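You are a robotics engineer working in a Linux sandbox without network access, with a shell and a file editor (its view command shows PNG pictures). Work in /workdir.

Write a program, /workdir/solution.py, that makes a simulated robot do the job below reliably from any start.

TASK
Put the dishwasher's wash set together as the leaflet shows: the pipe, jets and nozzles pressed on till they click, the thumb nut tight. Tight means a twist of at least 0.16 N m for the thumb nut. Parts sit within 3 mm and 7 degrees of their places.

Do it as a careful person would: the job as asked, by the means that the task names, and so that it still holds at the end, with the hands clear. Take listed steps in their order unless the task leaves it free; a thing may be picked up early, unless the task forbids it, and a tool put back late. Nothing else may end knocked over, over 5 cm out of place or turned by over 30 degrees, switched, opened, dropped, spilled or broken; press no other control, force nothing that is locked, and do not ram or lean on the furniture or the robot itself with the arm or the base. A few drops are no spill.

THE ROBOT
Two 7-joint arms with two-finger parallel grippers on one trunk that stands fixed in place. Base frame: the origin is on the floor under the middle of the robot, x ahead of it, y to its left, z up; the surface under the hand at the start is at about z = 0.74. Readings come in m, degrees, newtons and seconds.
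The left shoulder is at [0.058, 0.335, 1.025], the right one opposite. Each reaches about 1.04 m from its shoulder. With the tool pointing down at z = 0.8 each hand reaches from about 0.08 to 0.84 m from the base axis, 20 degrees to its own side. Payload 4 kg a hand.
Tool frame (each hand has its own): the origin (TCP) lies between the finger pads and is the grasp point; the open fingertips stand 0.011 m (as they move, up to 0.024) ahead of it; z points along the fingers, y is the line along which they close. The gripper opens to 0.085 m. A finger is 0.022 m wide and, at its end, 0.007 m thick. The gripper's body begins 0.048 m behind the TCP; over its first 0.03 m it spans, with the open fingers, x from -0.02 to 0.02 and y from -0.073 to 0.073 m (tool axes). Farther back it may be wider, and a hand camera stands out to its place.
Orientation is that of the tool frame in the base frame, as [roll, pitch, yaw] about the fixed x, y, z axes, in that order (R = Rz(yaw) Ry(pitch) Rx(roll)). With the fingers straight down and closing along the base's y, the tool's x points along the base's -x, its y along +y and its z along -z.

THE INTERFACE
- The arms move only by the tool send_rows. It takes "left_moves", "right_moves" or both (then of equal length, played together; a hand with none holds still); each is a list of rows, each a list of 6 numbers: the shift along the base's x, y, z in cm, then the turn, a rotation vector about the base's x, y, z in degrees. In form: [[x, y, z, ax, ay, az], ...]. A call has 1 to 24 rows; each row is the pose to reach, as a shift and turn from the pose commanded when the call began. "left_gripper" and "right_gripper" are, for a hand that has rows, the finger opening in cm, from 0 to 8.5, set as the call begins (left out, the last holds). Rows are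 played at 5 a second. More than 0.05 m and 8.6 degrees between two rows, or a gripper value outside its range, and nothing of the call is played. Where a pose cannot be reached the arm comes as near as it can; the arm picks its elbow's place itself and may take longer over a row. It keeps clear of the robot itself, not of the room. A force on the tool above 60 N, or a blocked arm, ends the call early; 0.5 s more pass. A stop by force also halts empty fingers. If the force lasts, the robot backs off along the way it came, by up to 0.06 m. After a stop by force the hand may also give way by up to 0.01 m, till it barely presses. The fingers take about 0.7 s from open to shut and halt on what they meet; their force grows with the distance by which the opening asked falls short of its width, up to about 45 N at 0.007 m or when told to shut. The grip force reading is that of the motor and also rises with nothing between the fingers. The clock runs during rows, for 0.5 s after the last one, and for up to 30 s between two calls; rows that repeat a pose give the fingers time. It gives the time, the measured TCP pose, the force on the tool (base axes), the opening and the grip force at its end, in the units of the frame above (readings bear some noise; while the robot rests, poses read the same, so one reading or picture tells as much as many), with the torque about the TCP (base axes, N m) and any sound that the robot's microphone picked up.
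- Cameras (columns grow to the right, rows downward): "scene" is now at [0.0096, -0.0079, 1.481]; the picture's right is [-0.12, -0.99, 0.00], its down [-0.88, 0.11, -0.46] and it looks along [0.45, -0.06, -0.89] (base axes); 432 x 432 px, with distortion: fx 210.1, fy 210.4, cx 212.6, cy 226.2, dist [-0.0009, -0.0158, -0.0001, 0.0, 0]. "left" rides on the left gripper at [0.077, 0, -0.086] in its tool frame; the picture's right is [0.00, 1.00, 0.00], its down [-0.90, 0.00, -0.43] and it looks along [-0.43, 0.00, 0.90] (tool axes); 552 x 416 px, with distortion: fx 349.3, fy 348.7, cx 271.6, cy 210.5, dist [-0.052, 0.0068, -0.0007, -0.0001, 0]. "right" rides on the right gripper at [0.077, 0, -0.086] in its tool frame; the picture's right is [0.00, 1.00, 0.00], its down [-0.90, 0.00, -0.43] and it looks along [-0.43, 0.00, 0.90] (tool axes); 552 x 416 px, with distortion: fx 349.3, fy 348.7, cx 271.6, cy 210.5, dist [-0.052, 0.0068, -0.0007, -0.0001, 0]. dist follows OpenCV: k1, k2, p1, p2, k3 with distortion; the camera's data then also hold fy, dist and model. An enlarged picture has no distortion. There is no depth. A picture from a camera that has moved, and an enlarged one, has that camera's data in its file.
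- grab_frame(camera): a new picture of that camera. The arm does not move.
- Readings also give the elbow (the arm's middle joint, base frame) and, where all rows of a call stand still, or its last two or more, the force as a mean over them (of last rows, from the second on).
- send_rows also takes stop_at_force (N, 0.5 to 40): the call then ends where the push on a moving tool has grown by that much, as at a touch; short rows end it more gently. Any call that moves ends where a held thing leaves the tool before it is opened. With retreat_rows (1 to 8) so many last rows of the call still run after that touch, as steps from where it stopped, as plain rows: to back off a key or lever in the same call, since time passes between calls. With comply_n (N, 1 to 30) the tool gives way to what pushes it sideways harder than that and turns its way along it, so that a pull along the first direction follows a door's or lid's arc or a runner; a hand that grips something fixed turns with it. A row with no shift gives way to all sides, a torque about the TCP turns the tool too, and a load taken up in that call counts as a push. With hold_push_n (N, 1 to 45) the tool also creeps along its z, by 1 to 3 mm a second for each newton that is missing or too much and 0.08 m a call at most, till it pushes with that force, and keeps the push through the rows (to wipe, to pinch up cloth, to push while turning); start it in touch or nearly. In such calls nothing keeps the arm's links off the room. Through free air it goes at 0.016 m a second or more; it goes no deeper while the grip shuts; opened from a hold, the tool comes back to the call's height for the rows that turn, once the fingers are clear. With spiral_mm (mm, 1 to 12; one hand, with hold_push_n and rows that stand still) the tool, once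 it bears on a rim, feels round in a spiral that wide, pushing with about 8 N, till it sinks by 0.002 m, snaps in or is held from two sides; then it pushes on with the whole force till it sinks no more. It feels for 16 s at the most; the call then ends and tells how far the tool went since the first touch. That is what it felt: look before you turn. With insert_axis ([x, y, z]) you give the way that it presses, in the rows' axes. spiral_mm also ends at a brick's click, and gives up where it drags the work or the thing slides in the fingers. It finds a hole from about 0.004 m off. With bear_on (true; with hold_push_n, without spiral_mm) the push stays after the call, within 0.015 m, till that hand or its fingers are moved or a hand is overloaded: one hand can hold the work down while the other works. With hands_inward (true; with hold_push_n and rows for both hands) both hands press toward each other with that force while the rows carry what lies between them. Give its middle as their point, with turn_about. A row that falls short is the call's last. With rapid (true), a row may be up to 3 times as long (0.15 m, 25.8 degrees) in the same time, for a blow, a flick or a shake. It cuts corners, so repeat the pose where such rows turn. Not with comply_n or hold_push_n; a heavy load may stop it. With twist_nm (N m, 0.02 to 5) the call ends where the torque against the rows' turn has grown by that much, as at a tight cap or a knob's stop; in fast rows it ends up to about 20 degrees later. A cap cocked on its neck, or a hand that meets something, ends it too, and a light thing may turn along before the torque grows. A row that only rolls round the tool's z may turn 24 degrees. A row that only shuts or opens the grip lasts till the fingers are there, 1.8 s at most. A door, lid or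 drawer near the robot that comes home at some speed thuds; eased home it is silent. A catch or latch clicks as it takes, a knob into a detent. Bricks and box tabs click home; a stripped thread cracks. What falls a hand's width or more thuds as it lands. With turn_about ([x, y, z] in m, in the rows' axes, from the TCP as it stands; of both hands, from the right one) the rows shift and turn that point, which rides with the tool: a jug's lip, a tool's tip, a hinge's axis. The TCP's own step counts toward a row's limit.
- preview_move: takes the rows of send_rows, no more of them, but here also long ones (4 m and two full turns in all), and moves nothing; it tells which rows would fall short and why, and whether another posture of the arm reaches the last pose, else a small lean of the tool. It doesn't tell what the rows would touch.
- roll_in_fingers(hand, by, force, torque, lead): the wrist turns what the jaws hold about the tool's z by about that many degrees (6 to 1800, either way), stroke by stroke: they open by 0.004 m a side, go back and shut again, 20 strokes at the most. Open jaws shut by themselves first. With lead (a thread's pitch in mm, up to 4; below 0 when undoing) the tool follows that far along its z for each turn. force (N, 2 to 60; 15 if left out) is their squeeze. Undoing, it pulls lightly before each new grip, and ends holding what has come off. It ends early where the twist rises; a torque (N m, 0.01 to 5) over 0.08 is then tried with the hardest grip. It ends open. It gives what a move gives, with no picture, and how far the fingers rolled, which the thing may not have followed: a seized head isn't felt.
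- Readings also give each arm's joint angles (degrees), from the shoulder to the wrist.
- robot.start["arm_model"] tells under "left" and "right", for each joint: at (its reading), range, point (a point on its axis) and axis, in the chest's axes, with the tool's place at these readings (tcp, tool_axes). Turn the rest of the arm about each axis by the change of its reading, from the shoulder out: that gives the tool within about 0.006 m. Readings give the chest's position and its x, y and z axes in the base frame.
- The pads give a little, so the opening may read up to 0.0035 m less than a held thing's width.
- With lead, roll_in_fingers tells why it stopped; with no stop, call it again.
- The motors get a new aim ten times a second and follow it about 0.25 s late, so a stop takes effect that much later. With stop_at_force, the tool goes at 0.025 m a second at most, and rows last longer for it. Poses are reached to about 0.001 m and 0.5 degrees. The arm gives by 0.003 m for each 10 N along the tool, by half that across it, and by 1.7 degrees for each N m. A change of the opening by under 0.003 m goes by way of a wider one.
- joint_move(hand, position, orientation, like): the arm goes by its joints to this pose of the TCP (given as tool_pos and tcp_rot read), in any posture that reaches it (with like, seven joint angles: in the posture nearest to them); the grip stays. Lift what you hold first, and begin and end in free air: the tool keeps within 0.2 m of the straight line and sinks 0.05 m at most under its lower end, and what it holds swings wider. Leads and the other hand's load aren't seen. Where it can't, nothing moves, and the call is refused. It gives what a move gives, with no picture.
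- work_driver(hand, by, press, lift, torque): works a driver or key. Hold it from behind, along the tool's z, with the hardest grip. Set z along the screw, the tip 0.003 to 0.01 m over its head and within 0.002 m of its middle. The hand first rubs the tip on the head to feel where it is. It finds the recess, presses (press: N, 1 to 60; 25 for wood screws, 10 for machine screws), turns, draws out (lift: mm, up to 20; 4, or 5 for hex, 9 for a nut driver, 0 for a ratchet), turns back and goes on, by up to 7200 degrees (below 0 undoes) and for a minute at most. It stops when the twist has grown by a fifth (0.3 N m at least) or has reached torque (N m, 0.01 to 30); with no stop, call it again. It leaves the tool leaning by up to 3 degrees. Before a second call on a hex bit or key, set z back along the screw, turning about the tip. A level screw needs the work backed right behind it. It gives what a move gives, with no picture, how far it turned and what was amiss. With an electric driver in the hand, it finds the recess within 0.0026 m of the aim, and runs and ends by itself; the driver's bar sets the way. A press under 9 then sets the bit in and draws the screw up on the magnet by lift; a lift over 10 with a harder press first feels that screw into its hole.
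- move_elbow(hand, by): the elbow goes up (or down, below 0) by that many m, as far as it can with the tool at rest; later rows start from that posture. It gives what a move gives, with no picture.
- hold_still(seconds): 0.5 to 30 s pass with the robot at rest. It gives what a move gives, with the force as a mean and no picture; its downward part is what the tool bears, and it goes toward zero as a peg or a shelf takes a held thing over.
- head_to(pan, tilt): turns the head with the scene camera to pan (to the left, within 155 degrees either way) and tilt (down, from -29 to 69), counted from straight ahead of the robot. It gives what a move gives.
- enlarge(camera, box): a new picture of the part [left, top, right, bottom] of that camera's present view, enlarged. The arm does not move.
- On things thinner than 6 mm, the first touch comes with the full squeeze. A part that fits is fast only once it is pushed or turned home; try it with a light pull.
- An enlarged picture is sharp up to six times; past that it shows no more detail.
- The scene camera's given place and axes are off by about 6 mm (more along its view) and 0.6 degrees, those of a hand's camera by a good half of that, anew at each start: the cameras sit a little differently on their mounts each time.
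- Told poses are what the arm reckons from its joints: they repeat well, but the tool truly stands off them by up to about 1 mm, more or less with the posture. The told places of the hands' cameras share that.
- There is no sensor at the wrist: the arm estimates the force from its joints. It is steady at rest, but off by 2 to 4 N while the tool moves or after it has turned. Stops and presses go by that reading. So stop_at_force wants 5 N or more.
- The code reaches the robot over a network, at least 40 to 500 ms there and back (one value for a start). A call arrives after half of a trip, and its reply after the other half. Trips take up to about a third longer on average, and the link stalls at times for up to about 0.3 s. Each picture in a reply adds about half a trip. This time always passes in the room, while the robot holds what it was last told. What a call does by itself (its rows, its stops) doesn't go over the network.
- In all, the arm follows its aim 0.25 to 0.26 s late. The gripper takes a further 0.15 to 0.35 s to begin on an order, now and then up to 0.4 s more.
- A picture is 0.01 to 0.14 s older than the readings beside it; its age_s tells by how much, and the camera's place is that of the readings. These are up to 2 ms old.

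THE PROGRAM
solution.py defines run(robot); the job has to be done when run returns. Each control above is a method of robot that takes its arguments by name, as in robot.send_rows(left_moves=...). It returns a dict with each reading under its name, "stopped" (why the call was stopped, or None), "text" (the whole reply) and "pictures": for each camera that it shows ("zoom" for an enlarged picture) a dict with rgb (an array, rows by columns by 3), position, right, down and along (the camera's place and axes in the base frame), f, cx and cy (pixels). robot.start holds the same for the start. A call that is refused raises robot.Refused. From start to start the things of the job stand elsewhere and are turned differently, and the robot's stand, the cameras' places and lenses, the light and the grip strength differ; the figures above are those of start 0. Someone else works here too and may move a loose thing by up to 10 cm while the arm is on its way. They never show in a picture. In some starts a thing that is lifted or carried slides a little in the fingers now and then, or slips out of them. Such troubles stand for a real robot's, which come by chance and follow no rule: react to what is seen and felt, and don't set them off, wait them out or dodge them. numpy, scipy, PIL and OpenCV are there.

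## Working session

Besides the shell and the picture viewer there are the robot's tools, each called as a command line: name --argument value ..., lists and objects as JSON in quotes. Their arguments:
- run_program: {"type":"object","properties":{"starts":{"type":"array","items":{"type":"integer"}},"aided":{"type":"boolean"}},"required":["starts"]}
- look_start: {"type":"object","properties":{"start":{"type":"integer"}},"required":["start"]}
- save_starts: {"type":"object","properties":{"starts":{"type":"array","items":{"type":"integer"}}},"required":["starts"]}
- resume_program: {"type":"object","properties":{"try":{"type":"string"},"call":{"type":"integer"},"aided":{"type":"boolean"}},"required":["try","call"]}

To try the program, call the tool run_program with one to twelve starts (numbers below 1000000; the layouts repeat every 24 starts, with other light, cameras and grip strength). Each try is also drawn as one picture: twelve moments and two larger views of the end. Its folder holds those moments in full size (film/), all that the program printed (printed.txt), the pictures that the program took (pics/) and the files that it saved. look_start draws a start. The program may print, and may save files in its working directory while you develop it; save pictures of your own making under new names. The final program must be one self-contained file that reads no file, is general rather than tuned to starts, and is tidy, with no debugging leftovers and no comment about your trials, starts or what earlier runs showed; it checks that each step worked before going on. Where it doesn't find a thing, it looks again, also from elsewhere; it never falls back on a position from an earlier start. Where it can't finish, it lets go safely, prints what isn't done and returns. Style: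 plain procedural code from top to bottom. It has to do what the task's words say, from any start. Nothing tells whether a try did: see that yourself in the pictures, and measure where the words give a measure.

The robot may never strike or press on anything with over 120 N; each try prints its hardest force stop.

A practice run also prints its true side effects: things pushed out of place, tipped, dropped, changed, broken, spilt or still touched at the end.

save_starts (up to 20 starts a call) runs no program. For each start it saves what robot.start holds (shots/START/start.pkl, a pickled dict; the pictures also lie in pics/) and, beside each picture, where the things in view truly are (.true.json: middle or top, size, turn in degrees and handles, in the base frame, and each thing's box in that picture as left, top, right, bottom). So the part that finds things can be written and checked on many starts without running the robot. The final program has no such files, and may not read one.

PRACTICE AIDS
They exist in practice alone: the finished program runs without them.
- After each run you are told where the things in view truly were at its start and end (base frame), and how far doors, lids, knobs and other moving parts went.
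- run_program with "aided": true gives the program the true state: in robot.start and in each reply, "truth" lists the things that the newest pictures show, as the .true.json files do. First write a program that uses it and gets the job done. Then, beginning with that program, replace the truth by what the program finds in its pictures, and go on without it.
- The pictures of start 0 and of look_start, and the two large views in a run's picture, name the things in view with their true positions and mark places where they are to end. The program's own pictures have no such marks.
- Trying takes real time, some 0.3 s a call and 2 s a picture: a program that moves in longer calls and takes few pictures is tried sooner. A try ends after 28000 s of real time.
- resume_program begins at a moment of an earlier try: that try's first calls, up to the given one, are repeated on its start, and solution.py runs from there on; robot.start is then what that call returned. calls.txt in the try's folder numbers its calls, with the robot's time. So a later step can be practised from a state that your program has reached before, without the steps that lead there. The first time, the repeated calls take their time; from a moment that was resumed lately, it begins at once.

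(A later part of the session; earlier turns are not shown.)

```bash
cd /workdir; cat src/2_pictures.py src/3_finding.py
```

```text
# ---------------------------------------------------------------- readings and pictures

def command(name, **arguments):
    reply = getattr(world["robot"], name)(**arguments)
    if "left_tool_pos" in reply:
        world["reading"] = reply
    dbg_call(name, arguments, reply)  #dbg
    return reply


def reading(hand, name):
    return np.array(world["reading"][hand + "_" + name], float)


def wrist_roll(hand):
    return -SIDE[hand] * reading(hand, "joint angles")[6]


def tool_now(hand):
    tool = frame(reading(hand, "tool_pos"))
    tool[:3, :3] = Rotation.from_euler("xyz", reading(hand, "tcp_rot"), degrees=True).as_matrix()
    return tool


def camera_frame(view, correction):
    """Where the camera truly is: the correction holds its shift and turn on its mount, then the
    lean of what carries it."""
    carrier = view["carrier"].copy()
    carrier[:3, :3] = nudge(turn=correction[6:])[:3, :3] @ carrier[:3, :3]
    return carrier @ view["mount"] @ nudge(correction[:3], correction[3:6])


def corrected(view, correction=None):
    correction = world["correction"][view["camera"]] if correction is None else correction
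    return dict(view, frame=camera_frame(view, correction))


def hand_view(hand, tool, gap=WIDE_OPEN):
    """The hand camera's view from this tool frame, still without a picture."""
    lens = world["robot"].start["pictures"][hand]
    mount = frame(CAMERA_POSITION, 0, CAMERA_PITCH) @ frame(yaw=90)
    return corrected(dict(camera=hand, carrier=tool, mount=mount, f=lens["f"], size=lens["rgb"].shape[1::-1],
                          centre=np.array([lens["cx"], lens["cy"]]) - 0.5, robot=list(moved(tool, corners(hand_boxes(gap)[:11])))))


def take_picture(camera, box=None):
    """A new view, free of distortion; with a box, an enlarged one."""
    if box is None:
        picture = command("grab_frame", camera=camera)["pictures"][camera]
    else:
        picture = command("enlarge", camera=camera, box=[int(round(v)) for v in box])["pictures"]["zoom"]
    rgb, f, centre = np.ascontiguousarray(picture["rgb"]), picture["f"], np.array([picture["cx"], picture["cy"]]) - 0.5
    if "dist" in picture:
        lens, ideal = (np.array([[f, 0, centre[0]], [0, fy, centre[1]], [0, 0, 1]]) for fy in (picture["fy"], f))
        maps = cv2.initUndistortRectifyMap(lens, np.array(picture["dist"], float), None, ideal, rgb.shape[1::-1], cv2.CV_32F)
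        rgb = cv2.remap(rgb, *maps, cv2.INTER_CUBIC, borderMode=cv2.BORDER_REPLICATE)
    if camera == "scene":
        view = dict(camera=camera, carrier=frame(picture["position"]), mount=frame(), robot=[])
        view["carrier"][:3, :3] = np.transpose([picture["right"], picture["down"], picture["along"]])
    else:
        view = hand_view(camera, tool_now(camera), reading(camera, "finger_gap"))
    for hand in SIDE:
        if hand != camera:
            view["robot"] += arm_surface(hand, reading(hand, "elbow"), tool_now(hand))
    return corrected(dict(view, rgb=rgb, f=f, centre=centre, size=rgb.shape[1::-1]))


def take_close_up(hand, point, radius):
    """An enlarged view of what lies within this radius of a point."""
    view = hand_view(hand, tool_now(hand))
    size = np.array(view["size"])
    half = size * np.clip(radius * pixels_per_metre(view, point) / size[1], 0.1, 0.5)
    middle = np.clip(project(view, point), half, size - half)
    return take_picture(hand, [*(middle - half), *(middle + half)])


def project(view, points):
    local = (points - view["frame"][:3, 3]) @ view["frame"][:3, :3]
    return view["centre"] + view["f"] * local[..., :2] / np.maximum(local[..., 2:], 0.002)


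def back_project(view, pixels, height):
    rays = np.insert((np.asarray(pixels, float) - view["centre"]) / view["f"], 2, 1, axis=-1) @ view["frame"][:3, :3].T
    return view["frame"][:3, 3] + rays * (height - view["frame"][2, 3]) / np.minimum(rays[..., 2:], -0.05)


def pixels_per_metre(view, point):
    return view["f"] / np.linalg.norm(point - view["frame"][:3, 3])


def sample(image, pixels):
    """The image's values at these pixels, and 0 outside it."""
    grid = np.clip(pixels, -9, 30000).reshape(-1, pixels.shape[-2], 2).astype(np.float32)
    values = np.concatenate([cv2.remap(image, grid[i:i + 30000], None, cv2.INTER_LINEAR) for i in range(0, len(grid), 30000)])
    return values.reshape(pixels.shape[:-1] + image.shape[2:])


def blank_out(image, view, solids, margin=0.0):
    """Set the image to 0 where these convex solids show in it."""
    for points in solids:
        points = points[(points - view["frame"][:3, 3]) @ view["frame"][:3, 2] > 0.02]
        if len(points) > 2:
            hull = cv2.convexHull(np.round(np.clip(project(view, points), -20000, 20000)).astype(np.int32))
            cv2.fillConvexPoly(image, hull, 0)
            cv2.polylines(image, [hull], True, 0, 1 + int(2 * margin * pixels_per_metre(view, points.mean(0))))
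    return image


def solids_of(things):
    return [moved(thing["place"], points) for thing in things for points in SOLIDS[thing["kind"]]]


def open_sight(view, solids=(), margin=0.0005):
    """1 where neither the robot nor these solids are in the way."""
    sight = np.pad(np.ones((view["size"][1] - 8, view["size"][0] - 8), np.float32), 4)
    return blank_out(sight, view, [*view["robot"], *solids], margin)


# ---------------------------------------------------------------- fitting edges
# An outline is an array of tiny segments, each a pair of points on an edge.

def circle_outline(radius, height, centre=(0, 0), count=36):
    angles = np.linspace(0, 360, count, endpoint=False)[:, None] + [0, 0.1]
    return (radius * toward(angles) + [*centre, height]) * MM


def line_outline(a, b, step):
    points = between(a, b, step)[1:-1]
    return np.stack([points, points + 1e-3 * (np.array(b) - a)], 1) * MM


def rectangle_outline(x, y, height, step):
    points = [(-x, -y, height), (x, -y, height), (x, y, height), (-x, y, height)]
    return np.vstack([line_outline(points[i - 1], points[i], step) for i in range(4)])


def plate_outline():
    return np.vstack([rectangle_outline(165, 95, 0, 7)] + [circle_outline(22.7, 0, hole) for hole in HOLES])


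def bar_outline(kind):
    """The edges of a spray arm's top, away from its hub."""
    length, near, far, top = PARTS[kind]["bar"]
    edges = []
    for end in (-1, 1):
        edges += [line_outline((end * 26, side * near, top), (end * (length - 8), side * far, top), 3) for side in (-1, 1)]
        edges += [circle_outline(*PARTS[kind]["stud"], (end * x, 0), 10) for x in PARTS[kind]["studs"]]
    return np.vstack(edges)


def silhouette(view, pieces, place, count=60):
    """The outline that these convex pieces show against their background, in their own frame."""
    pixels = [project(view, moved(place, points)).astype(np.float32) for points in pieces]
    hulls = [cv2.convexHull(points, returnPoints=False)[:, 0] for points in pixels]
    segments = []
    for i, hull in enumerate(hulls):
        loop = np.append(hull, hull[0])
        way = np.append(0, np.cumsum(np.linalg.norm(np.diff(pixels[i][loop], axis=0), axis=1)))
        stops = way[-1] * (np.arange(count)[:, None] + [0, 0.2]) / count
        for segment in np.stack([np.interp(stops, way, axis) for axis in pieces[i][loop].T], -1):
            pixel = tuple(map(float, project(view, moved(place, segment[0]))))
            if all(cv2.pointPolygonTest(pixels[j][hulls[j]], pixel, False) < 0 for j in range(len(hulls)) if j != i):
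                segments.append(segment)
    return np.array(segments)


def stud_outline(view, kind, seat):
    """The edges of the stud on which a jet or nozzle sits."""
    radius, height = PARTS[CARRIER[kind]]["stud"][0], PARTS[kind]["entry"]
    profile = [(radius, 0), (radius, height - 0.8), (radius - 0.8, height)]
    return np.vstack([silhouette(view, [turned(profile)], seat), circle_outline(*profile[-1])])


def part_outline(view, kind, place, bevel=0.0):
    """The edges of a part that can be relied on; the sides of steel parts mirror their surroundings."""
    edges = [bar_outline(kind)[::3] if kind in ARMS else silhouette(view, body_of(kind), place)]
    eye = moved(np.linalg.inv(place), view["frame"][:3, 3])
    if unit(eye)[2] > 0.3:
        edges += [circle_outline(r + side * bevel, z - bevel) for (r, z), side in zip(PARTS[kind]["marks"], (1, -1))]
        if kind == "basket":
            edges[-1] = edges[-1][np.abs(edges[-1][:, 0, 1]) > 9 * MM]
            edges.append(rectangle_outline(HANDLE[0], HANDLE[1] - 0.5, HANDLE[3], 2))
    return np.vstack(edges)


def in_sight(view, outline, place, solids=()):
    return outline[sample(open_sight(view, solids), project(view, moved(place, outline[:, 0]))) > 0.99]


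def edge_agreement(view, outline, places, blur):
    """For each place, how well the outline lies along edges of the picture (1 at best)."""
    image = cv2.GaussianBlur(np.sqrt(view["rgb"].astype(np.float32) + 4), (0, 0), blur)
    dx, dy = (cv2.Sobel(image, -1, *order) * blur / 8 for order in [(1, 0), (0, 1)])
    xx, yy, xy = (dx * dx).sum(2), (dy * dy).sum(2), (dx * dy).sum(2)
    scale = cv2.dilate(xx + yy, np.ones((2 * int(1.5 * blur) + 1,) * 2)) + 0.2 ** 2
    field = np.dstack([xx - yy, 2 * xy]) / scale[..., None]
    places = np.asarray(places)
    pixels = project(view, np.einsum("pij,nkj->pnki", places[:, :3, :3], outline) + places[:, None, None, :3, 3])
    tx, ty = np.moveaxis(unit(pixels[:, :, 1] - pixels[:, :, 0]), -1, 0)
    values = sample(field, pixels[:, :, 0])
    return (values[..., 0] * (ty * ty - tx * tx) - values[..., 1] * 2 * tx * ty).mean(1)


def nearest_edges(image, segments, window):
    """For each segment in the picture: its normal, the offset to the edge, and whether there is one."""
    along = unit(segments[:, 1] - segments[:, 0])
    normal = along[:, ::-1] * [1, -1]
    steps = np.arange(-window - 1.5, window + 1.6, 0.5)
    line = segments[:, :1] + steps[:, None] * normal[:, None]
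    profile = sum(sample(image, line + shift * along[:, None]) for shift in (-1.5, 0, 1.5)) / 3
    slope = np.linalg.norm(profile[:, 2:] - profile[:, :-2], axis=2)
    before, here, after, steps = slope[:, :-2], slope[:, 1:-1], slope[:, 2:], steps[2:-2]
    merit = np.sqrt(here) * (here >= before) * (here > after) * np.exp(-0.7 * (steps / window) ** 2)
    best = np.arange(len(segments)), merit.argmax(1)
    bend = np.minimum(before[best] - 2 * here[best] + after[best], -1e-6)
    offset = steps[best[1]] + 0.25 * np.clip((before[best] - after[best]) / bend, -1, 1)
    return normal, offset, (merit[best] > 0) & (here[best] > 2.5)


def fit_edges(views, segments, spread, windows):
    """Find the corrections x for which segments(x), one array for each view, lie on edges.

    spread tells how large each correction is likely to be, windows how many pixels are searched
    in each round. Returns x and the share of the segments that ended on an edge."""
    images = [cv2.GaussianBlur(view["rgb"].astype(np.float32), (0, 0), 0.9) for view in views]
    spread = np.array(spread, float)
    x = np.zeros(len(spread))
    if min(map(len, segments(x))) < 12:
        return x, 0.0
    for window in windows:
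        now = segments(x * spread)
        normal, offset, found = map(np.concatenate, zip(*[nearest_edges(*pair, window) for pair in zip(images, now)]))
        shifts = [np.vstack(segments((x + step) * spread)) - np.vstack(now) for step in 0.01 * np.eye(len(x))]
        jacobian = np.transpose([(shift[:, 0] * normal).sum(1) / 0.01 for shift in shifts])
        miss = offset
        for tolerance in window * np.array([1, 0.5, 0.3, 0.2, 0.2]):
            weighted = jacobian.T * found / (1 + (miss / tolerance) ** 2) / (0.4 * window) ** 2
            step = np.linalg.solve(weighted @ jacobian + np.eye(len(x)), weighted @ offset - x)
            miss = offset - jacobian @ step
        x = x + step
    dbg_fit(views, segments(x * spread), found & (np.abs(miss) < 0.6 * windows[-1]))  #dbg
    return x * spread, np.mean(found & (np.abs(miss) < 0.6 * windows[-1]))


def fit_place(view, outline, guesses, freedom):
    """Pick the best of the guessed places and refine it; returns the place and the fit's quality.

    freedom is the likely error of that guess: shifts along its axes, then turns about them."""
    if len(outline) < 12:
        return guesses[0], 0.0
    scale = MM * pixels_per_metre(view, guesses[len(guesses) // 2][:3, 3])
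    guess = guesses[np.argmax(edge_agreement(view, outline, guesses, max(1.0, 0.5 * scale)))]
    windows = np.maximum(scale * np.array([1.5, 1, 0.7]), [3, 2.5, 2])
    x, quality = fit_edges([view], lambda x: [project(view, moved(guess @ nudge(x[:3], x[3:]), outline))], freedom, windows)
    return guess @ nudge(x[:3], x[3:]), quality


def spread_out(place, reach, step):
    steps = np.arange(-reach, reach + step / 2, step)
    return [frame((x, y, 0)) @ place for x in steps for y in steps]


# ---------------------------------------------------------------- finding things by colour

def colour_masks(view):
    """Masks of the job's colours, judged against the green table under the same light."""
    rgb = cv2.GaussianBlur(view["rgb"].astype(np.float32), (0, 0), 1.0) + 4
    red, blue = np.log(rgb[..., 0] / rgb[..., 1]), np.log(rgb[..., 2] / rgb[..., 1])
    green = (red + blue < -0.27) & (red < 0.03) & (blue > -0.45) & (blue < -0.05)
    if green.mean() < 0.01:
        return None
    red, blue = red - np.median(red[green]), blue - np.median(blue[green])
    light = rgb[..., 1] / np.median(rgb[..., 1][green])
    masks = dict(red=(red > 0.7) & (blue > -0.45), blue=(blue > 0.38) & (red < 0.08), yellow=blue < -0.45)
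    plain = ~(masks["red"] | masks["blue"] | masks["yellow"])
    neutral = plain & (red + blue > 0.16) & (red < 0.45)
    masks.update(steel=neutral, white=neutral & (light > 0.85), grey=neutral | plain & (light < 0.35),
                 black=neutral & (light < 0.75) | plain & (light < 0.42))
    masks["table"] = (np.abs(red + blue) < 0.15) & (np.abs(red - blue) < 0.2)
    return masks


def find_table(view):
    """The table's frame, with x pointing away from the robot, and its half depth and half width."""
    masks = colour_masks(view)
    if masks is None:
        return None
    top = cv2.morphologyEx(masks["table"].astype(np.uint8), cv2.MORPH_OPEN, np.ones((5, 5)))
    _, labels, stats, _ = cv2.connectedComponentsWithStats(top)
    areas = np.append(0, stats[1:, cv2.CC_STAT_AREA])
    points = back_project(view, np.argwhere(areas[labels] > 0.1 * areas.max())[::3, ::-1], TABLE_Z)[:, :2]
    points = points[np.linalg.norm(points, axis=1) < 1.6].astype(np.float32)
    if len(points) < 300:
        return None
    middle, (depth, width), yaw = cv2.minAreaRect(points)
    if depth > width:
        depth, width, yaw = width, depth, yaw + 90
    yaw = heading(middle) + wrap(yaw - heading(middle), 180)
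    return frame((*middle, TABLE_Z), yaw), np.array([depth, width]) / 2


def table_spots(step, border):
    place, half = world["table"]
    xs, ys = (np.arange(border - extent, extent - border, step) for extent in half)
    return moved(place, np.stack(np.meshgrid(xs, ys, 0), -1).reshape(-1, 3))


def scan_table():
    """One large, sharp view of the whole table, pieced together from enlarged head pictures."""
    whole = take_picture("scene")
    world["table"] = find_table(whole) or world["table"]
    size = np.array(whole["size"])
    spots = table_spots(0.03, 0)
    pixels = np.clip(project(whole, np.vstack([spots, spots + [0, 0, 0.06]])), 0, size)
    low, high = pixels.min(0), pixels.max(0)
    zoom = 3.2
    side = size[0] / zoom
    mosaic = dict(whole, f=zoom * whole["f"], centre=zoom * (whole["centre"] - low), size=tuple(map(int, zoom * (high - low))))
    tiles = [whole]
    for x in between([low[0] - 3], [max(low[0], high[0] - side) + 3], side - 8)[:, 0]:
        column = pixels[(pixels[:, 0] >= x) & (pixels[:, 0] <= x + side), 1]
        for y in np.arange(column.max() + 3, column.min() + 8, 8 - side):
            corner = np.clip([x, y - side], 0, size - side)
            tiles.append(take_picture("scene", [*corner, *(corner + side)]))
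    mosaic["rgb"] = np.zeros((*mosaic["size"][::-1], 3), np.uint8)
    for tile in tiles:
        scale = mosaic["f"] / tile["f"]
        warp = np.column_stack([scale * np.eye(2), mosaic["centre"] - scale * tile["centre"]])
        cv2.warpAffine(tile["rgb"], warp, mosaic["size"], mosaic["rgb"], borderMode=cv2.BORDER_TRANSPARENT)
    return mosaic


def best_match(view, field, inside, outsides, spots, yaws):
    """The place where the inside points are on the field's +1 and each set of outside points on its -1."""
    if not len(spots):
        return -1.0, None
    probes = np.vstack([inside, *outsides])
    weights = np.concatenate([np.full(len(inside), 0.5 / len(inside))]
                             + [np.full(len(points), -0.5 / len(points) / len(outsides)) for points in outsides])

    def scores(spots, stride):
        return np.array([sample(field, project(view, spots[:, None] + moved(frame(yaw=yaw), probes[::stride]))) @ weights[::stride]
                         for yaw in yaws])

    spots = spots[np.argsort(scores(spots, 5).max(0))[-100:]]
    table = scores(spots, 1)
    yaw, spot = np.unravel_index(table.argmax(), table.shape)
    return table.max(), frame(spots[spot], yaws[yaw])


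def signed(mask, sight):
    return cv2.GaussianBlur(2 * mask.astype(np.float32) - 1, (0, 0), 1.2) * sight


def spots_on(view, field, step, height):
    """The spots of the table above which the field is set at this height."""
    spots = table_spots(step, 0.01)
    return spots[sample(field, project(view, spots[:, None] + [0, 0, height]))[:, 0] > 0.3]


def find_plate(view, masks):
    field = signed(masks["steel"], open_sight(view))
    inside = np.vstack([rectangle_outline(157, 87, 0, 20), rectangle_outline(135, 40, 0, 20)[-20:]])[:, 0]
    outsides = [rectangle_outline(175, 105, 0, 20)[:, 0], np.vstack([circle_outline(11, 0, hole, 6) for hole in HOLES])[:, 0]]
    spots = spots_on(view, cv2.dilate(field, np.ones((15, 15))), 0.008, PLATE_HEIGHT) + [0, 0, PLATE_HEIGHT]
    score, place = best_match(view, field, inside, outsides, spots, np.arange(0, 360, 4))
    dbg("plate score", score)  #dbg
    if score < 0.5:
        return None
    guesses = [guess @ frame(yaw=yaw) for guess in spread_out(place, 0.008, 0.002) for yaw in range(-3, 4)]
    return fit_place(view, in_sight(view, plate_outline(), place), guesses, [0.003, 0.003, 0, 0, 0, 1])[0]


def find_leaflet(view, masks):
    sight = open_sight(view, solids_of(of_kind("plate", True)), 0.004)
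    field = signed(~masks["table"], sight)
    inside = on_leaflet(np.linspace(-203, 203, 15), [8, 40, 80, 160])
    outsides = [on_leaflet(np.linspace(-200, 200, 30), -9), on_leaflet([-222, 222], np.arange(5, 120, 10))]
    yaws = heading(world["table"][0][:, 0]) + np.arange(-30, 31, 2)
    score, place = best_match(view, field, inside, outsides, spots_on(view, field, 0.008, 0.06), yaws)
    dbg("leaflet score", score)  #dbg
    if score < 0.45:
        return None
    a, b, c, d = on_leaflet([-212, 212], [0, 303]) / MM
    outline = np.vstack([line_outline(*ends, 8) for ends in [(a, b), (a, c), (b, d), (c, d)]])
    guesses = [guess @ frame(yaw=yaw) for guess in spread_out(place, 0.015, 0.003) for yaw in range(-3, 4)]
    return fit_place(view, in_sight(view, outline, place), guesses, [0.003, 0.003, 0, 0, 0, 1])[0]


def match_arm(view, field, kind):
    length, near, far, top = PARTS[kind]["bar"]
    rails = [np.vstack([between((end * 28, side * (near + out), top), (end * (length - 12), side * (far + out), top), 10)
                        for end in (-1, 1) for side in (-1, 1)]) * MM for out in (-4, 8)]
    beyond = np.array([(end * (length + x), 0, top) for end in (-1, 1) for x in (4, 8, 12, 16)]) * MM
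    hub = circle_outline(PARTS[kind]["marks"][0][0] - 4, PARTS[kind]["marks"][0][1], count=12)[:, 0]
    spots = spots_on(view, cv2.dilate(field, np.ones((11, 11))), 0.004, top * MM)
    return best_match(view, field, np.vstack([rails[0], hub]), [np.vstack([rails[1], beyond])], spots, np.arange(0, 180, 2))


def match_upright(view, field, kind, blob):
    middle = np.vstack(SOLIDS[kind])[:, 2].max() / 2
    spots = back_project(view, blob[::1 + len(blob) // 400], table_height() + middle) - [0, 0, middle]
    spots = spots[(np.abs(moved(np.linalg.inv(world["table"][0]), spots)[:, :2]) < world["table"][1] - 0.012).all(1)]
    if not len(spots):
        return -1.0, None
    spot = spots.mean(0)
    centre = project(view, spot + [0, 0, middle])
    rim = project(view, spot + silhouette(view, body_of(kind), frame(spot), 24)[:, 0]) - centre
    band = unit(rim) * (1.5 + 0.002 * pixels_per_metre(view, spot))
    inside, outside = (back_project(view, centre + offsets, spot[2] + middle) - spot
                       for offsets in (np.vstack([rim - 0.6 * band, 0.6 * rim[::2]]), rim + band))
    return best_match(view, field, inside, [outside], spots, [0])


def find_parts(view, masks, sight):
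    """The loose parts that this view shows, as (kind, place, score)."""
    found, sight = [], sight.copy()
    for kind in ARMS:
        if world["needed"][kind]:
            score, place = match_arm(view, signed(masks["steel"], sight), kind)
            dbg_note(kind, score, place)  #dbg
            if score > 0.7:
                found.append((kind, place, score))
            blank_out(sight, view, solids_of([dict(kind=kind, place=place)] if score > 0.7 else of_kind(kind, False)), 0.003)
    matches = []
    on_table = blank_out(np.ones_like(sight), view, [np.vstack([table_spots(0.02, -0.02) + [0, 0, z] for z in (0, 0.07)])]) < sight
    for kind, part in PARTS.items():
        if kind not in ARMS and world["needed"][kind]:
            field = signed(ndimage.binary_fill_holes(masks[part["colour"]] & on_table), sight)
            count, labels, stats, _ = cv2.connectedComponentsWithStats((field > 0.2).astype(np.uint8))
            matches += [(*match_upright(view, field, kind, np.argwhere(labels == i)[:, ::-1]), kind)
                        for i in range(1, count) if stats[i, cv2.CC_STAT_AREA] > 20]
    for score, place, kind in sorted(matches, key=lambda match: -match[0]):
        taken = sum(other[0] == kind for other in found)
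        if score > 0.45: dbg_note(kind, score, place)  #dbg
        if score > 0.6 and taken < world["needed"][kind]:
            solids = solids_of([dict(kind=kind, place=place)])
            if sample(sight, project(view, np.vstack(solids))).mean() > 0.5:
                found.append((kind, place, score))
                blank_out(sight, view, solids)
    return found


def note_parts(view):
    """Bring the list of loose parts up to date with what this view shows."""
    masks = colour_masks(view)
    if masks is None:
        return
    sight = open_sight(view, solids_of([thing for thing in world["things"] if thing["seated"]]), 0.003)
    for thing in world["things"]:
        if not thing["seated"] and sample(masks["table"] * sight, project(view, np.vstack(solids_of([thing])))).mean() > 0.75:
            forget(thing)
    for kind, place, score in find_parts(view, masks, sight):
        known = nearest_loose(kind, place, 2 * radius_of(kind))
        if known is None or score >= known["score"]:
            forget(known)
            remember(kind, turn_to_handle(view, place) if kind == "basket" else place, score=score)
    for kind, count in world["needed"].items():
        for thing in sorted(of_kind(kind, False)[::-1], key=lambda thing: -thing["score"])[count:]:
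            if count < 2 or thing["score"] < SURE:
                forget(thing)
    dbg_things(view)  #dbg


def turn_to_handle(view, place):
    """A basket's place, turned so that its x runs along the handle."""
    outline = np.vstack([rectangle_outline(HANDLE[0], HANDLE[1], HANDLE[3], 2), circle_outline(27.7, 38)])
    guesses = [guess @ frame(yaw=yaw) for guess in spread_out(place, 0.003, 0.001) for yaw in range(0, 180, 4)]
    blur = max(0.8, 0.7 * MM * pixels_per_metre(view, place[:3, 3]))
    return guesses[np.argmax(edge_agreement(view, outline, guesses, blur))]
```

```bash
cd /workdir; cat src/4_motion.py src/5_survey.py src/6_planning.py
```

```text
# ---------------------------------------------------------------- reach, clearance and moves

def arm_shape(hand, poses):
    """The likely elbow and wrist for these poses, and the forearm's direction in the tool's axes."""
    up, tilt, side = np.array([0, 0, 1.0]), np.radians(poses[..., 4:]), toward(poses[..., 3])
    axes = [side * np.cos(tilt) + up * np.sin(tilt), toward(poses[..., 3] - 90), side * np.sin(tilt) - up * np.cos(tilt)]
    wrist = poses[..., :3] - WRIST_TO_TCP * axes[2]
    reach = np.linalg.norm(wrist - SHOULDER[hand], axis=-1, keepdims=True)
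    line = (wrist - SHOULDER[hand]) / reach
    left = unit(np.cross(up, line))
    along = np.minimum((UPPER_ARM ** 2 - FOREARM ** 2 + reach ** 2) / (2 * reach), UPPER_ARM)
    swivel = 0.94 * np.cross(line, left) + 0.34 * SIDE[hand] * left
    elbow = SHOULDER[hand] + along * line + np.sqrt(UPPER_ARM ** 2 - along ** 2) * swivel
    return elbow, wrist, np.array([(unit(wrist - elbow) * axis).sum(-1) for axis in axes])


def strain(hand, poses):
    """0 for an easy pose, 1 where the arm nears one of its limits."""
    elbow, wrist, forearm = arm_shape(hand, poses)
    line = wrist - SHOULDER[hand]
    reach, roll, bend = np.linalg.norm(line, axis=-1), heading(forearm), np.degrees(np.arccos(forearm[2]))
    twist = np.abs(wrap(roll - poses[..., 3] + heading(line.T)))
    lean = ((elbow - SHOULDER[hand]) * toward(heading(line.T))).sum(-1)
    ranges = [(reach, 0.66, 0.726), (reach, 0.33, 0.262), (np.abs(roll), 120, 158), (bend, 100, 114),
              (bend, 32, 16), (twist, 50, 90), (lean, 0.09, 0.02), (-SIDE[hand] * heading(line.T), 55, 80)]
    return np.maximum(0, np.max([(value - easy) / (limit - easy) for value, easy, limit in ranges], axis=0))


def obstacles(*without):
    things = [thing for thing in world["things"] if not any(thing is other for other in without)]
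    points = np.vstack([np.zeros((0, 3))] + solids_of(things))
    return points[np.unique(np.round(points / 0.004) @ [1, 1e3, 1e6], return_index=True)[1]]


def box_distance(points, place, boxes):
    local = (points - place[:3, 3]) @ place[:3, :3]
    near = local[((local > boxes[:, 0].min(0) - AMPLE_ROOM) & (local < boxes[:, 1].max(0) + AMPLE_ROOM)).all(1)].T[:, None]
    low, high = boxes.transpose(1, 2, 0)[..., None]
    return np.maximum(low - near, near - high).max(0).min(initial=AMPLE_ROOM)


def clearance(hand, poses, gap, points, load=None):
    """For each pose, the room between the hand, its forearm and its load and everything else."""
    boxes, rooms = hand_boxes(gap), []
    to_table, (depth, width) = np.linalg.inv(world["table"][0]), world["table"][1]
    for pose, elbow, wrist in zip(poses, *arm_shape(hand, np.array(poses))[:2]):
        tool = tool_frame(pose)
        x, y, z = moved(to_table @ tool, corners(boxes[2:]).reshape(-1, 3)).T
        slope = np.degrees(np.arcsin(unit(elbow - wrist)[2]))
        forearm = np.array([[(0, -0.05, -0.05), (FOREARM, 0.05, 0.05)]])
        room = [box_distance(points, tool, boxes), box_distance(points, frame(wrist, heading(elbow - wrist), slope), forearm),
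                z.min() + 0.004, depth + WALL_GAP - x.max(), width + WALL_GAP - np.abs(y).max()]
        if load:
            room.append(box_distance(points, tool @ load["hold"], bounds_of(load["kind"])))
        rooms.append(min(room))
    return np.array(rooms)


def turn_between(a, b):
    return Rotation.from_matrix(b[:3, :3] @ a[:3, :3].T).as_rotvec(degrees=True)


def aim_of(hand):
    return pose_of(world["aim"][hand])


def send(hand, poses, gap=None, **options):
    """Play these poses as rows, and keep track of the pose that the arm has been told to hold."""
    start = world["aim"][hand]
    options[hand + "_moves"] = [np.append(100 * (pose[:3] - start[:3, 3]), turn_between(start, tool_frame(pose))).tolist()
                                for pose in poses]
    if gap is not None:
        options[hand + "_gripper"] = float(100 * gap)
    reply = command("send_rows", **options)
    world["aim"][hand] = tool_frame(poses[-1])
    if "hold_push_n" in options or reply["stopped"] and "twist_nm" in options:
        world["aim"][hand] = tool_now(hand)
    elif reply["stopped"]:
        path = np.array([pose_of(start), *poses])
        path[:, 3] = np.unwrap(path[:, 3], period=360)
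        path = np.linspace(path[:-1], path[1:], 100).reshape(-1, 5)
        miss = np.linalg.norm(wrap(path - pose_of(tool_now(hand))) * [1, 1, 1, MM, MM], axis=1)
        world["aim"][hand] = tool_frame(path[miss.argmin()])
    return reply


def trim_aim(hand):
    """At rest in free air the tool stands where it was told to, give or take a little noise."""
    aim, tool = world["aim"][hand], tool_now(hand)
    shift, turn = tool[:3, 3] - aim[:3, 3], turn_between(aim, tool)
    aim[:3, 3] += shift * (1 if np.linalg.norm(shift) > 1.2 * MM else 0.25)
    aim[:3, :3] = nudge(turn=turn * (1 if np.linalg.norm(turn) > 0.9 else 0.25))[:3, :3] @ aim[:3, :3]


def straight(start, goal, step=0.025):
    """The rows of a straight move."""
    change = wrap(goal - start)
    rows = 1 + int(max(np.linalg.norm(change[:3]) / step, np.linalg.norm(change[3:]) / 7))
    return [start + change * (i + 1) / rows for i in range(rows)]


def glide(hand, goal, **options):
    return send(hand, straight(aim_of(hand), goal), **options)


def swing_hand(hand, by, step=7.6, sink=0.0, **options):
    """Turn the hand about the spindle."""
    shares = np.linspace(0, 1, 2 + min(23, int(abs(by) / step)))[1:]
    return send(hand, [pose_of(about_spindle(hand, by * share, -sink * share) @ world["aim"][hand]) for share in shares], **options)


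def set_gap(hand, gap):
    return send(hand, [aim_of(hand)], gap)


def to_polar(hand, pose, roll=None):
    """A pose as the wrist's bearing and distance from the shoulder, height, relative yaw and tilt."""
    _, wrist, forearm = arm_shape(hand, pose)
    line = wrist - SHOULDER[hand]
    roll = heading(forearm) if roll is None else roll
    return np.array([heading(line), np.hypot(*line[:2]), pose[2], roll + wrap(pose[3] - heading(line) - roll), pose[4]])


def from_polar(hand, polar, reach=0.7255):
    """The poses for these polar values, drawn in where the arm would fall short."""
    bearing, distance, height, yaw, tilt = np.transpose(polar)
    rise = height + WRIST_TO_TCP * np.cos(np.radians(tilt)) - SHOULDER[hand][2]
    distance = np.minimum(distance, np.sqrt(reach ** 2 - rise ** 2))
    lean = WRIST_TO_TCP * np.sin(np.radians(tilt))
    x, y, _ = (SHOULDER[hand] + distance[:, None] * toward(bearing) + lean[:, None] * toward(bearing + yaw)).T
    return np.column_stack([x, y, height, bearing + yaw, tilt])


def route(hand, knots):
    """Poses through these polar knots, three to a row."""
    polar = np.vstack([np.linspace(a, b, 40) for a, b in zip(knots, knots[1:])])
    change = np.diff(from_polar(hand, polar), axis=0)
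    rows = np.maximum(np.linalg.norm(change[:, :3], axis=1) / 0.044, np.linalg.norm(change[:, 3:], axis=1) / 7.8)
    rows = np.append(0, np.cumsum(rows + 1e-9))
    stops = np.linspace(0, rows[-1], 3 * int(np.ceil(rows[-1])) + 1)
    return from_polar(hand, np.column_stack([np.interp(stops, rows, values) for values in polar.T]))


def find_route(hand, goal, gap, load):
    """The shortest of a family of routes that keeps clear of everything known."""
    start, roll = aim_of(hand), wrist_roll(hand)
    first, last = to_polar(hand, start, roll), to_polar(hand, goal)
    routes = [route(hand, [first, last])]
    for back in (0, 0.08):
        ends = [to_polar(hand, pose - [*(back * tool_frame(pose)[:3, 2]), 0, 0], near)
                for pose, near in [(start, roll), (goal, last[3])]]
        lowest = max(ends[0][2], ends[1][2])
        for height in np.arange(lowest, max(lowest + 0.01, TABLE_Z + 0.38), 0.035):
            for distance in (0.8, 0.58, 0.45):
                tops = [np.array([end[0], min(end[1], distance), height, *end[3:]]) for end in ends]
                routes.append(route(hand, [first, ends[0], *tops, ends[1], last]))
    other = other_hand(hand)
    points = np.vstack([obstacles(), *arm_surface(other, reading(other, "elbow"), tool_now(other))])
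    best = np.inf, None
    for poses in sorted(routes, key=len):
        cost = len(poses) / 3 + 60 * max(0, strain(hand, poses).max() - max(1.0, strain(hand, start)))
        if cost < best[0]:
            room = clearance(hand, poses, gap, points, load)
            wanted = [0.8 * room[i] + 0.1 * np.linalg.norm(poses[:, :3] - poses[i, :3], axis=1) for i in (0, -1)]
            cost += 3000 * max(0, np.max(np.minimum(np.minimum(*wanted), 0.9 * AMPLE_ROOM) - room))
            if cost < best[0]:
                best = cost, poses
                dbg_room = room.min()  #dbg
    dbg("route", hand, len(best[1]) // 3, "cost", best[0], "room", dbg_room * 1000, "strain", strain(hand, best[1]).max(), "to", goal)  #dbg
    return best[1]


def other_hand(hand):
    return "right" if hand == "left" else "left"


def travel(hand, goal, gap=None, load=None):
    """Go to a pose through free air; tells whether the hand got there."""
    poses = find_route(hand, goal, max(gap or 0, reading(hand, "finger_gap")), load)
    rows = [poses[1], *poses[3:-1:3], poses[-2], goal, goal]
    for part in np.array_split(rows, 1 + (len(rows) - 1) // 22):
        stopped = send(hand, part, gap)["stopped"]
        if stopped:
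            break
    trim_aim(hand)
    return not stopped and np.linalg.norm(tool_now(hand)[:3, 3] - goal[:3]) < 0.004


def park(hand):
    """Swing the arm aside, to where it hides least of the table from the head camera."""
    eye = frame((0, 0, 1.48), heading(world["table"][0][:, 3]), 40) * [1, -1, -1, 1]
    view = dict(frame=eye, f=100, centre=np.array([150, 150]))
    spots = project(view, table_spots(0.05, 0.05))
    ahead = heading(world["table"][0][:3, 3] - SHOULDER[hand])
    yaw = np.clip(wrist_roll(hand), -100, 100)
    swings = np.arange(30, 121, 10)
    poses = from_polar(hand, [(ahead + SIDE[hand] * swing, 0.37, TABLE_Z + 0.29, yaw, 0) for swing in swings])
    costs = swings / 1000 + 100 * (AMPLE_ROOM - clearance(hand, poses, WIDE_OPEN, obstacles()))
    for i, pose in enumerate(poses):
        arm = arm_surface(hand, arm_shape(hand, pose)[0], tool_frame(pose))
        costs[i] += 1 - sample(blank_out(np.ones((300, 300), np.float32), view, arm), spots).mean()
    travel(hand, poses[costs.argmin()], WIDE_OPEN)
    world["parked"].add(hand)


def bring_in(hand):
    """Give this hand the table to itself."""
    if other_hand(hand) not in world["parked"]:
        park(other_hand(hand))
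    world["parked"].discard(hand)


def park_both():
    for hand in SIDE:
        if hand not in world["parked"]:
            park(hand)


# ---------------------------------------------------------------- surveying and measuring

def viewpoint(hand, points, distance, yaws, tilts=(-10, 5, 20, 35, 48), solids=()):
    """The pose from which the hand camera sees most of these points, and the share that it sees."""
    target, polar = points.mean(0), []
    for yaw in heading(target - SHOULDER[hand]) + np.array(yaws):
        for tilt in tilts:
            for way in (distance, distance + 0.06):
                camera = hand_view(hand, tool_frame([0, 0, 0, yaw, tilt]))["frame"]
                polar.append(to_polar(hand, np.array([*(target - moved(camera, (0, -0.15 * way, way))), yaw, tilt])))
    poses = from_polar(hand, polar, 0.7)
    poses = poses[strain(hand, poses) < 0.9]
    best, things = (-1.0, None), obstacles()
    for pose in poses:
        view = hand_view(hand, tool_frame(pose))
        ray = view["frame"][:3, 3] - target
        score = sample(open_sight(view, solids), project(view, points)).mean()
        score -= 0.05 * strain(hand, pose) + 0.3 * (1 - unit(ray)[2]) + abs(np.linalg.norm(ray) - distance)
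        if score > best[0] and clearance(hand, [pose], WIDE_OPEN, things)[0] > 0.025:
            best = score, pose
    return best


def calibrate(hand):
    """Look at the plate from several sides to learn where it is and how the hand camera sits."""
    bring_in(hand)
    turn = np.sign(wrist_roll(hand)) or 1
    views = []
    for yaw, tilts, end in [(115, (-10, 5), 1), (40, (30, 42), -1), (-40, (15, 30, 42), 1), (-115, (-10, 5), -1)]:
        points = moved(world["plate"], plate_outline()[:, 0] * [0.7, 1, 1] + [0.06 * end, 0, 0])
        score, pose = viewpoint(hand, points, 0.33, turn * yaw + np.array([-20, 0, 20]), tilts)
        dbg("view", hand, score, pose)  #dbg
        if score > 0 and travel(hand, pose, WIDE_OPEN):
            views.append(take_picture(hand))
    if not views:
        return views
    fits = [fit_place(view, in_sight(view, plate_outline(), world["plate"]), spread_out(world["plate"], 0.03, 0.002),
                      [0.003, 0.003, 0.004, 0, 0, 1]) for view in views]
    plate = max(fits, key=lambda fit: fit[1])[0]
    plate[:3, 3] = [*np.median([place[:2, 3] for place, _ in fits], axis=0), TABLE_Z + PLATE_HEIGHT]
    outlines = [in_sight(view, plate_outline(), plate) for view in views]

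    def segments(x):
        return [project(corrected(view, x[4:]), moved(plate @ frame(x[:3], x[3]), outline)) for view, outline in zip(views, outlines)]

    spread = [0.005, 0.005, 0.001, 1] + [0.004, 0.004, 0.006] + [0.5] * 3 + [0.1] * 3
    x, quality = fit_edges(views, segments, spread, [12, 8, 5, 3, 2, 1.5, 1.5])
    dbg("calibrated", hand, len(views), "q", quality, plate @ frame(x[:3], x[3]), x[4:7] * 1000, x[7:], [round(f[1], 2) for f in fits])  #dbg
    if quality > 0.6:
        world["correction"][hand], world["plate_for"][hand] = x[4:], plate @ frame(x[:3], x[3])
    return [corrected(view) for view in views]


def correct_head_camera(view, seen):
    """Correct the head camera, which saw the plate at this place, by where the plate truly is."""
    start = world["correction"]["scene"] + np.pad((world["plate"] - seen)[:3, 3] @ view["frame"][:3, :3], (0, 6))
    outline = moved(world["plate"], in_sight(view, plate_outline(), seen))
    x, quality = fit_edges([view], lambda x: [project(corrected(view, start + x), outline)],
                           [0.012] * 3 + [0.7] * 3 + [0] * 3, [6, 4, 2, 1.5, 1.5])
    dbg("head", quality, (start + x)[:3] * 1000, x[3:6])  #dbg
    world["correction"]["scene"] = start + x if quality > 0.6 else start
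    return corrected(view)


def face_table():
    """Turn the head to the middle of the table, searching for it if need be."""
    for pan in (None, 0, 60, -60):
        if pan is not None:
            command("head_to", pan=pan, tilt=50)
        world["table"] = find_table(take_picture("scene"))
        if world["table"]:
            command("head_to", pan=float(heading(world["table"][0][:, 3])), tilt=54)
            return True
    return False


def note_fixtures(view, masks):
    world["things"] = []
    remember("plate", world["plate"], True)
    leaflet = find_leaflet(view, masks)
    if leaflet is not None:
        remember("leaflet", leaflet, True)
    note_seated()


def survey():
    """Find the table, the plate, the leaflet and the parts, and calibrate all three cameras."""
    for _ in range(3):
        if not face_table():
            continue
        world["parked"].clear()
        park_both()
        view = scan_table()
        masks = colour_masks(view)
        seen = find_plate(view, masks)
        if seen is None:
            continue
        world["plate"] = seen
        note_fixtures(view, masks)
        far, near = sorted(SIDE, key=lambda hand: -np.linalg.norm(SHOULDER[hand] - seen[:3, 3]))
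        views = calibrate(far) + calibrate(near)
        if near in world["plate_for"]:
            world["plate"] = world["plate_for"][near]
            view = correct_head_camera(view, seen)
            note_fixtures(view, masks)
            for view in [view, *views]:
                note_parts(view)
            return True
    return False


# ---------------------------------------------------------------- planning grips

def grips(kind):
    """The ways to hold a part, as (cost, width, tool frame in the part's frame), the best first."""
    width, height = PARTS[kind]["grip"]
    ways = [(0, width, 0, height, 0)]
    if kind == "basket":
        ways += [(2, 55, 0, 31, yaw) for yaw in range(0, 180, 20)]
    if kind in ARMS:
        length, near, far, top = PARTS[kind]["bar"]
        ways += [(0.8, width, 0, height, side * PARTS[kind]["slant"]) for side in (-1, 1)]
        ways += [(cost + 0.7, width, 0, height + 6, yaw) for cost, *_, yaw in ways]
        ways += [(3 + abs(x) / 30, 2.2 * np.interp(abs(x), [26, length], [near, far]), x, top - 10, 0) for x in (-95, -35, 35, 95)]
    result = []
    for cost, width, x, height, yaw in ways:
        for tilt in (0, 10, -10, 20, -20, 28, -28, 36, 44):
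            sine, cosine = np.sin(np.radians(abs(tilt))), np.cos(np.radians(tilt))
            aside = 6 * np.clip(tilt / 30, -1, 1)
            contact = tool_frame([x * MM, 0, (height + (11 - abs(aside)) * sine + 4 * cosine) * MM, yaw, tilt])
            result.append((cost + abs(tilt) / 22, width * MM, contact @ frame((aside * MM, 0, 4 * MM - fingertip(width * MM)))))
    return sorted(result, key=lambda grip: grip[0])


def seat_of(hand, kind, index):
    if kind in CARRIER:
        near, far = PARTS[CARRIER[kind]]["studs"]
        stud = frame(((-near, near, -far, far)[index] * MM, 0, 0))
        return on_plate(hand, SPINDLE, PARTS[kind]["seat"], world["swing"][CARRIER[kind]]) @ stud
    xy = HOLES[index] if kind == "basket" else SOCKET if kind == "pipe" else SPINDLE
    return on_plate(hand, xy, PARTS[kind]["seat"], world["swing"].get(kind, 0))


def note_seated():
    """Put the seated parts where the plate and the swing of the arms have them now."""
    world["things"] = [thing for thing in world["things"] if not thing["seated"] or thing["kind"] not in PARTS]
    for kind, index in world["done"]:
        remember(kind, seat_of(None, kind, index), True)
    world["needed"] = {kind: sum(step[0] == kind for step in STEPS if step not in world["done"]) for kind in PARTS}


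def is_round(kind):
    return kind != "basket" and kind not in ARMS


def table_site(place, points):
    """A site is where a part is taken or put: its place, the obstacles, how far the hand has to
    rise straight up from there, and the heights from which the part may be let go."""
    return dict(place=place, points=points, rise=HOVER, drops=[0.0])


def seat_site(kind, index):
    carrier = of_kind(CARRIER[kind], True)[0] if kind in CARRIER else None
    slides = not PARTS[kind].get("clicks") and kind != "nut"
    return dict(place=seat_of(None, kind, index), points=obstacles(carrier), rise=(PARTS[kind]["entry"] + 25) * MM,
                drops=np.arange(0, 0.36 * PARTS[kind]["entry"] if slides else 1, 4) * MM)


def within_reach(hand, kind, site, grip):
    spins = range(0, 360, 15 if is_round(kind) else 180)
    tools = [site["place"] @ frame(yaw=spin) @ grip for spin in spins]
    poses = np.array([pose_of(tool) for tool in tools])
    effort = np.maximum(strain(hand, poses), strain(hand, raised(poses, site["rise"])))
    return [(cost, pose) for cost, pose in zip(effort, poses) if cost < 1]


def with_room(hand, site, width, options):
    """Those of the (cost, pose) options where the hand has room, as (cost, pose, drop)."""
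    result, gap = [], width + FINGER_PLAY
    for cost, pose in options:
        drop = next((drop for drop in site["drops"] if clearance(hand, [raised(pose, drop)], gap, site["points"]) > 0.003), None)
        if drop is not None:
            way = [raised(pose, height) for height in np.linspace(drop, site["rise"], 4)]
            room = clearance(hand, way, gap, site["points"])
            if room.min() > 0.003:
                result.append((cost + 1.5 * max(0, 1 - room.min() / 0.012) + 1 - room.mean() / AMPLE_ROOM, pose, drop))
    return result


def plan_move(kind, source, target):
    """The easiest way for one hand to take a part from one site to the other, or None."""
    best = dict(cost=np.inf)
    for grip_cost, width, grip in grips(kind):
        for hand in SIDE:
            base = grip_cost + 0.2 * (hand in world["parked"])
            picks, puts = (within_reach(hand, kind, site, grip) for site in (source, target))
            if base >= best["cost"] or not picks or not puts:
                continue
            picks = with_room(hand, source, width, picks)
            puts = with_room(hand, target, width, puts) if picks else []
            rolls = [[to_polar(hand, option[1])[3] for option in options] for options in (picks, puts)]
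            for (pick_cost, pick, _), pick_roll in zip(picks, rolls[0]):
                for (put_cost, put, drop), put_roll in zip(puts, rolls[1]):
                    cost = base + pick_cost + put_cost + (abs(pick_roll - wrist_roll(hand)) + abs(put_roll - pick_roll)) / 600
                    if cost < best["cost"]:
                        best = dict(cost=cost, hand=hand, width=width, pick=pick, put=put, drop=drop, source=source, target=target)
    return best if "hand" in best else None


def free_places(kind, points, near, far):
    """Free places on the table that suit the hand nearer to each of two points, the best first."""
    spots = table_spots(0.04, 0.06)
    spots[:, 2] = table_height()
    cost = 0.3 * np.linalg.norm(spots - near, axis=1)
    for point in (near, far):
        shoulder = min(SHOULDER.values(), key=lambda shoulder: np.linalg.norm(shoulder - point))
        cost += 10 * (np.linalg.norm((spots - shoulder)[:, :2], axis=1) - 0.5) ** 2
    to_table = np.linalg.inv(world["table"][0])
    for spot in spots[np.argsort(cost)]:
        for yaw in (0,) if is_round(kind) else range(0, 180, 30):
            place = frame(spot, yaw)
            on_table = (np.abs(moved(to_table @ place, corners(bounds_of(kind)))[..., :2]) < world["table"][1] - 0.02).all()
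            column = bounds_of(kind) + [(-0.015, -0.015, 0), (0.015, 0.015, 0.3)]
            if on_table and box_distance(points, place, column) == AMPLE_ROOM:
                yield place


def plan_relay(kind, source, seat):
    """A move to a place on the table from where the part can be seated."""
    plans = []
    for _, place in zip(range(90), free_places(kind, source["points"], source["place"][:3, 3], seat["place"][:3, 3])):
        stop = table_site(place, source["points"])
        first = plan_move(kind, source, stop)
        second = first and plan_move(kind, stop, seat)
        if second:
            plans.append(dict(first, cost=first["cost"] + second["cost"], relay=True))
            if len(plans) == 6:
                break
    return min(plans, key=lambda plan: plan["cost"], default=None)


def plan_swing(kind):
    """A grip on one of the outer jets or nozzles, by which its arm can be turned, or None."""
    sites = [table_site(thing["place"], obstacles(thing, *of_kind(CARRIER[kind], True))) for thing in of_kind(kind, True)[2:]]
    return min(filter(None, [plan_move(kind, site, site) for site in sites]), key=lambda plan: plan["cost"], default=None)


def plan_strokes():
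    """The hand, the first pose and the sweep of the longest strokes that turn the nut, or None."""
    points, plans = obstacles(*of_kind("nut", True)), []
    for hand in SIDE:
        for cost, width, grip in grips("nut"):
            poses = np.array([pose_of(seat_of(hand, "nut", 0) @ frame(yaw=-yaw) @ grip) for yaw in range(0, 360, 5)])
            effort = np.maximum(strain(hand, poses), strain(hand, raised(poses, 0.04)))
            effort += clearance(hand, poses, width + FINGER_PLAY, points) < 0.003
            for sweep in (45, 90, 135, 180):
                worst = np.max([np.roll(effort, -i) for i in range(sweep // 5 + 3)], axis=0)
                if worst.min() < 0.9:
                    plans.append((cost + 2 * worst.min() + 300 / sweep + (hand in world["parked"]), hand, poses[worst.argmin()], sweep))
    return min(plans, key=lambda plan: plan[0])[1:] if plans else None


def plan_step(kind, index):
    """Choose a loose part for this seat and plan its move, by way of the table if need be."""
    seat = seat_site(kind, index)
    things = sorted(of_kind(kind, False), key=lambda thing: np.linalg.norm((thing["place"] - seat["place"])[:2, 3]))
    for planner in (plan_move, plan_relay):
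        for thing in things:
            plan = planner(kind, table_site(thing["place"], obstacles(thing)), seat)
            if plan:
                dbg("plan", plan["hand"], "relay" * ("relay" in plan), plan["cost"], plan["width"], plan["pick"], plan["put"], plan["drop"])  #dbg
                return plan
    return None
```

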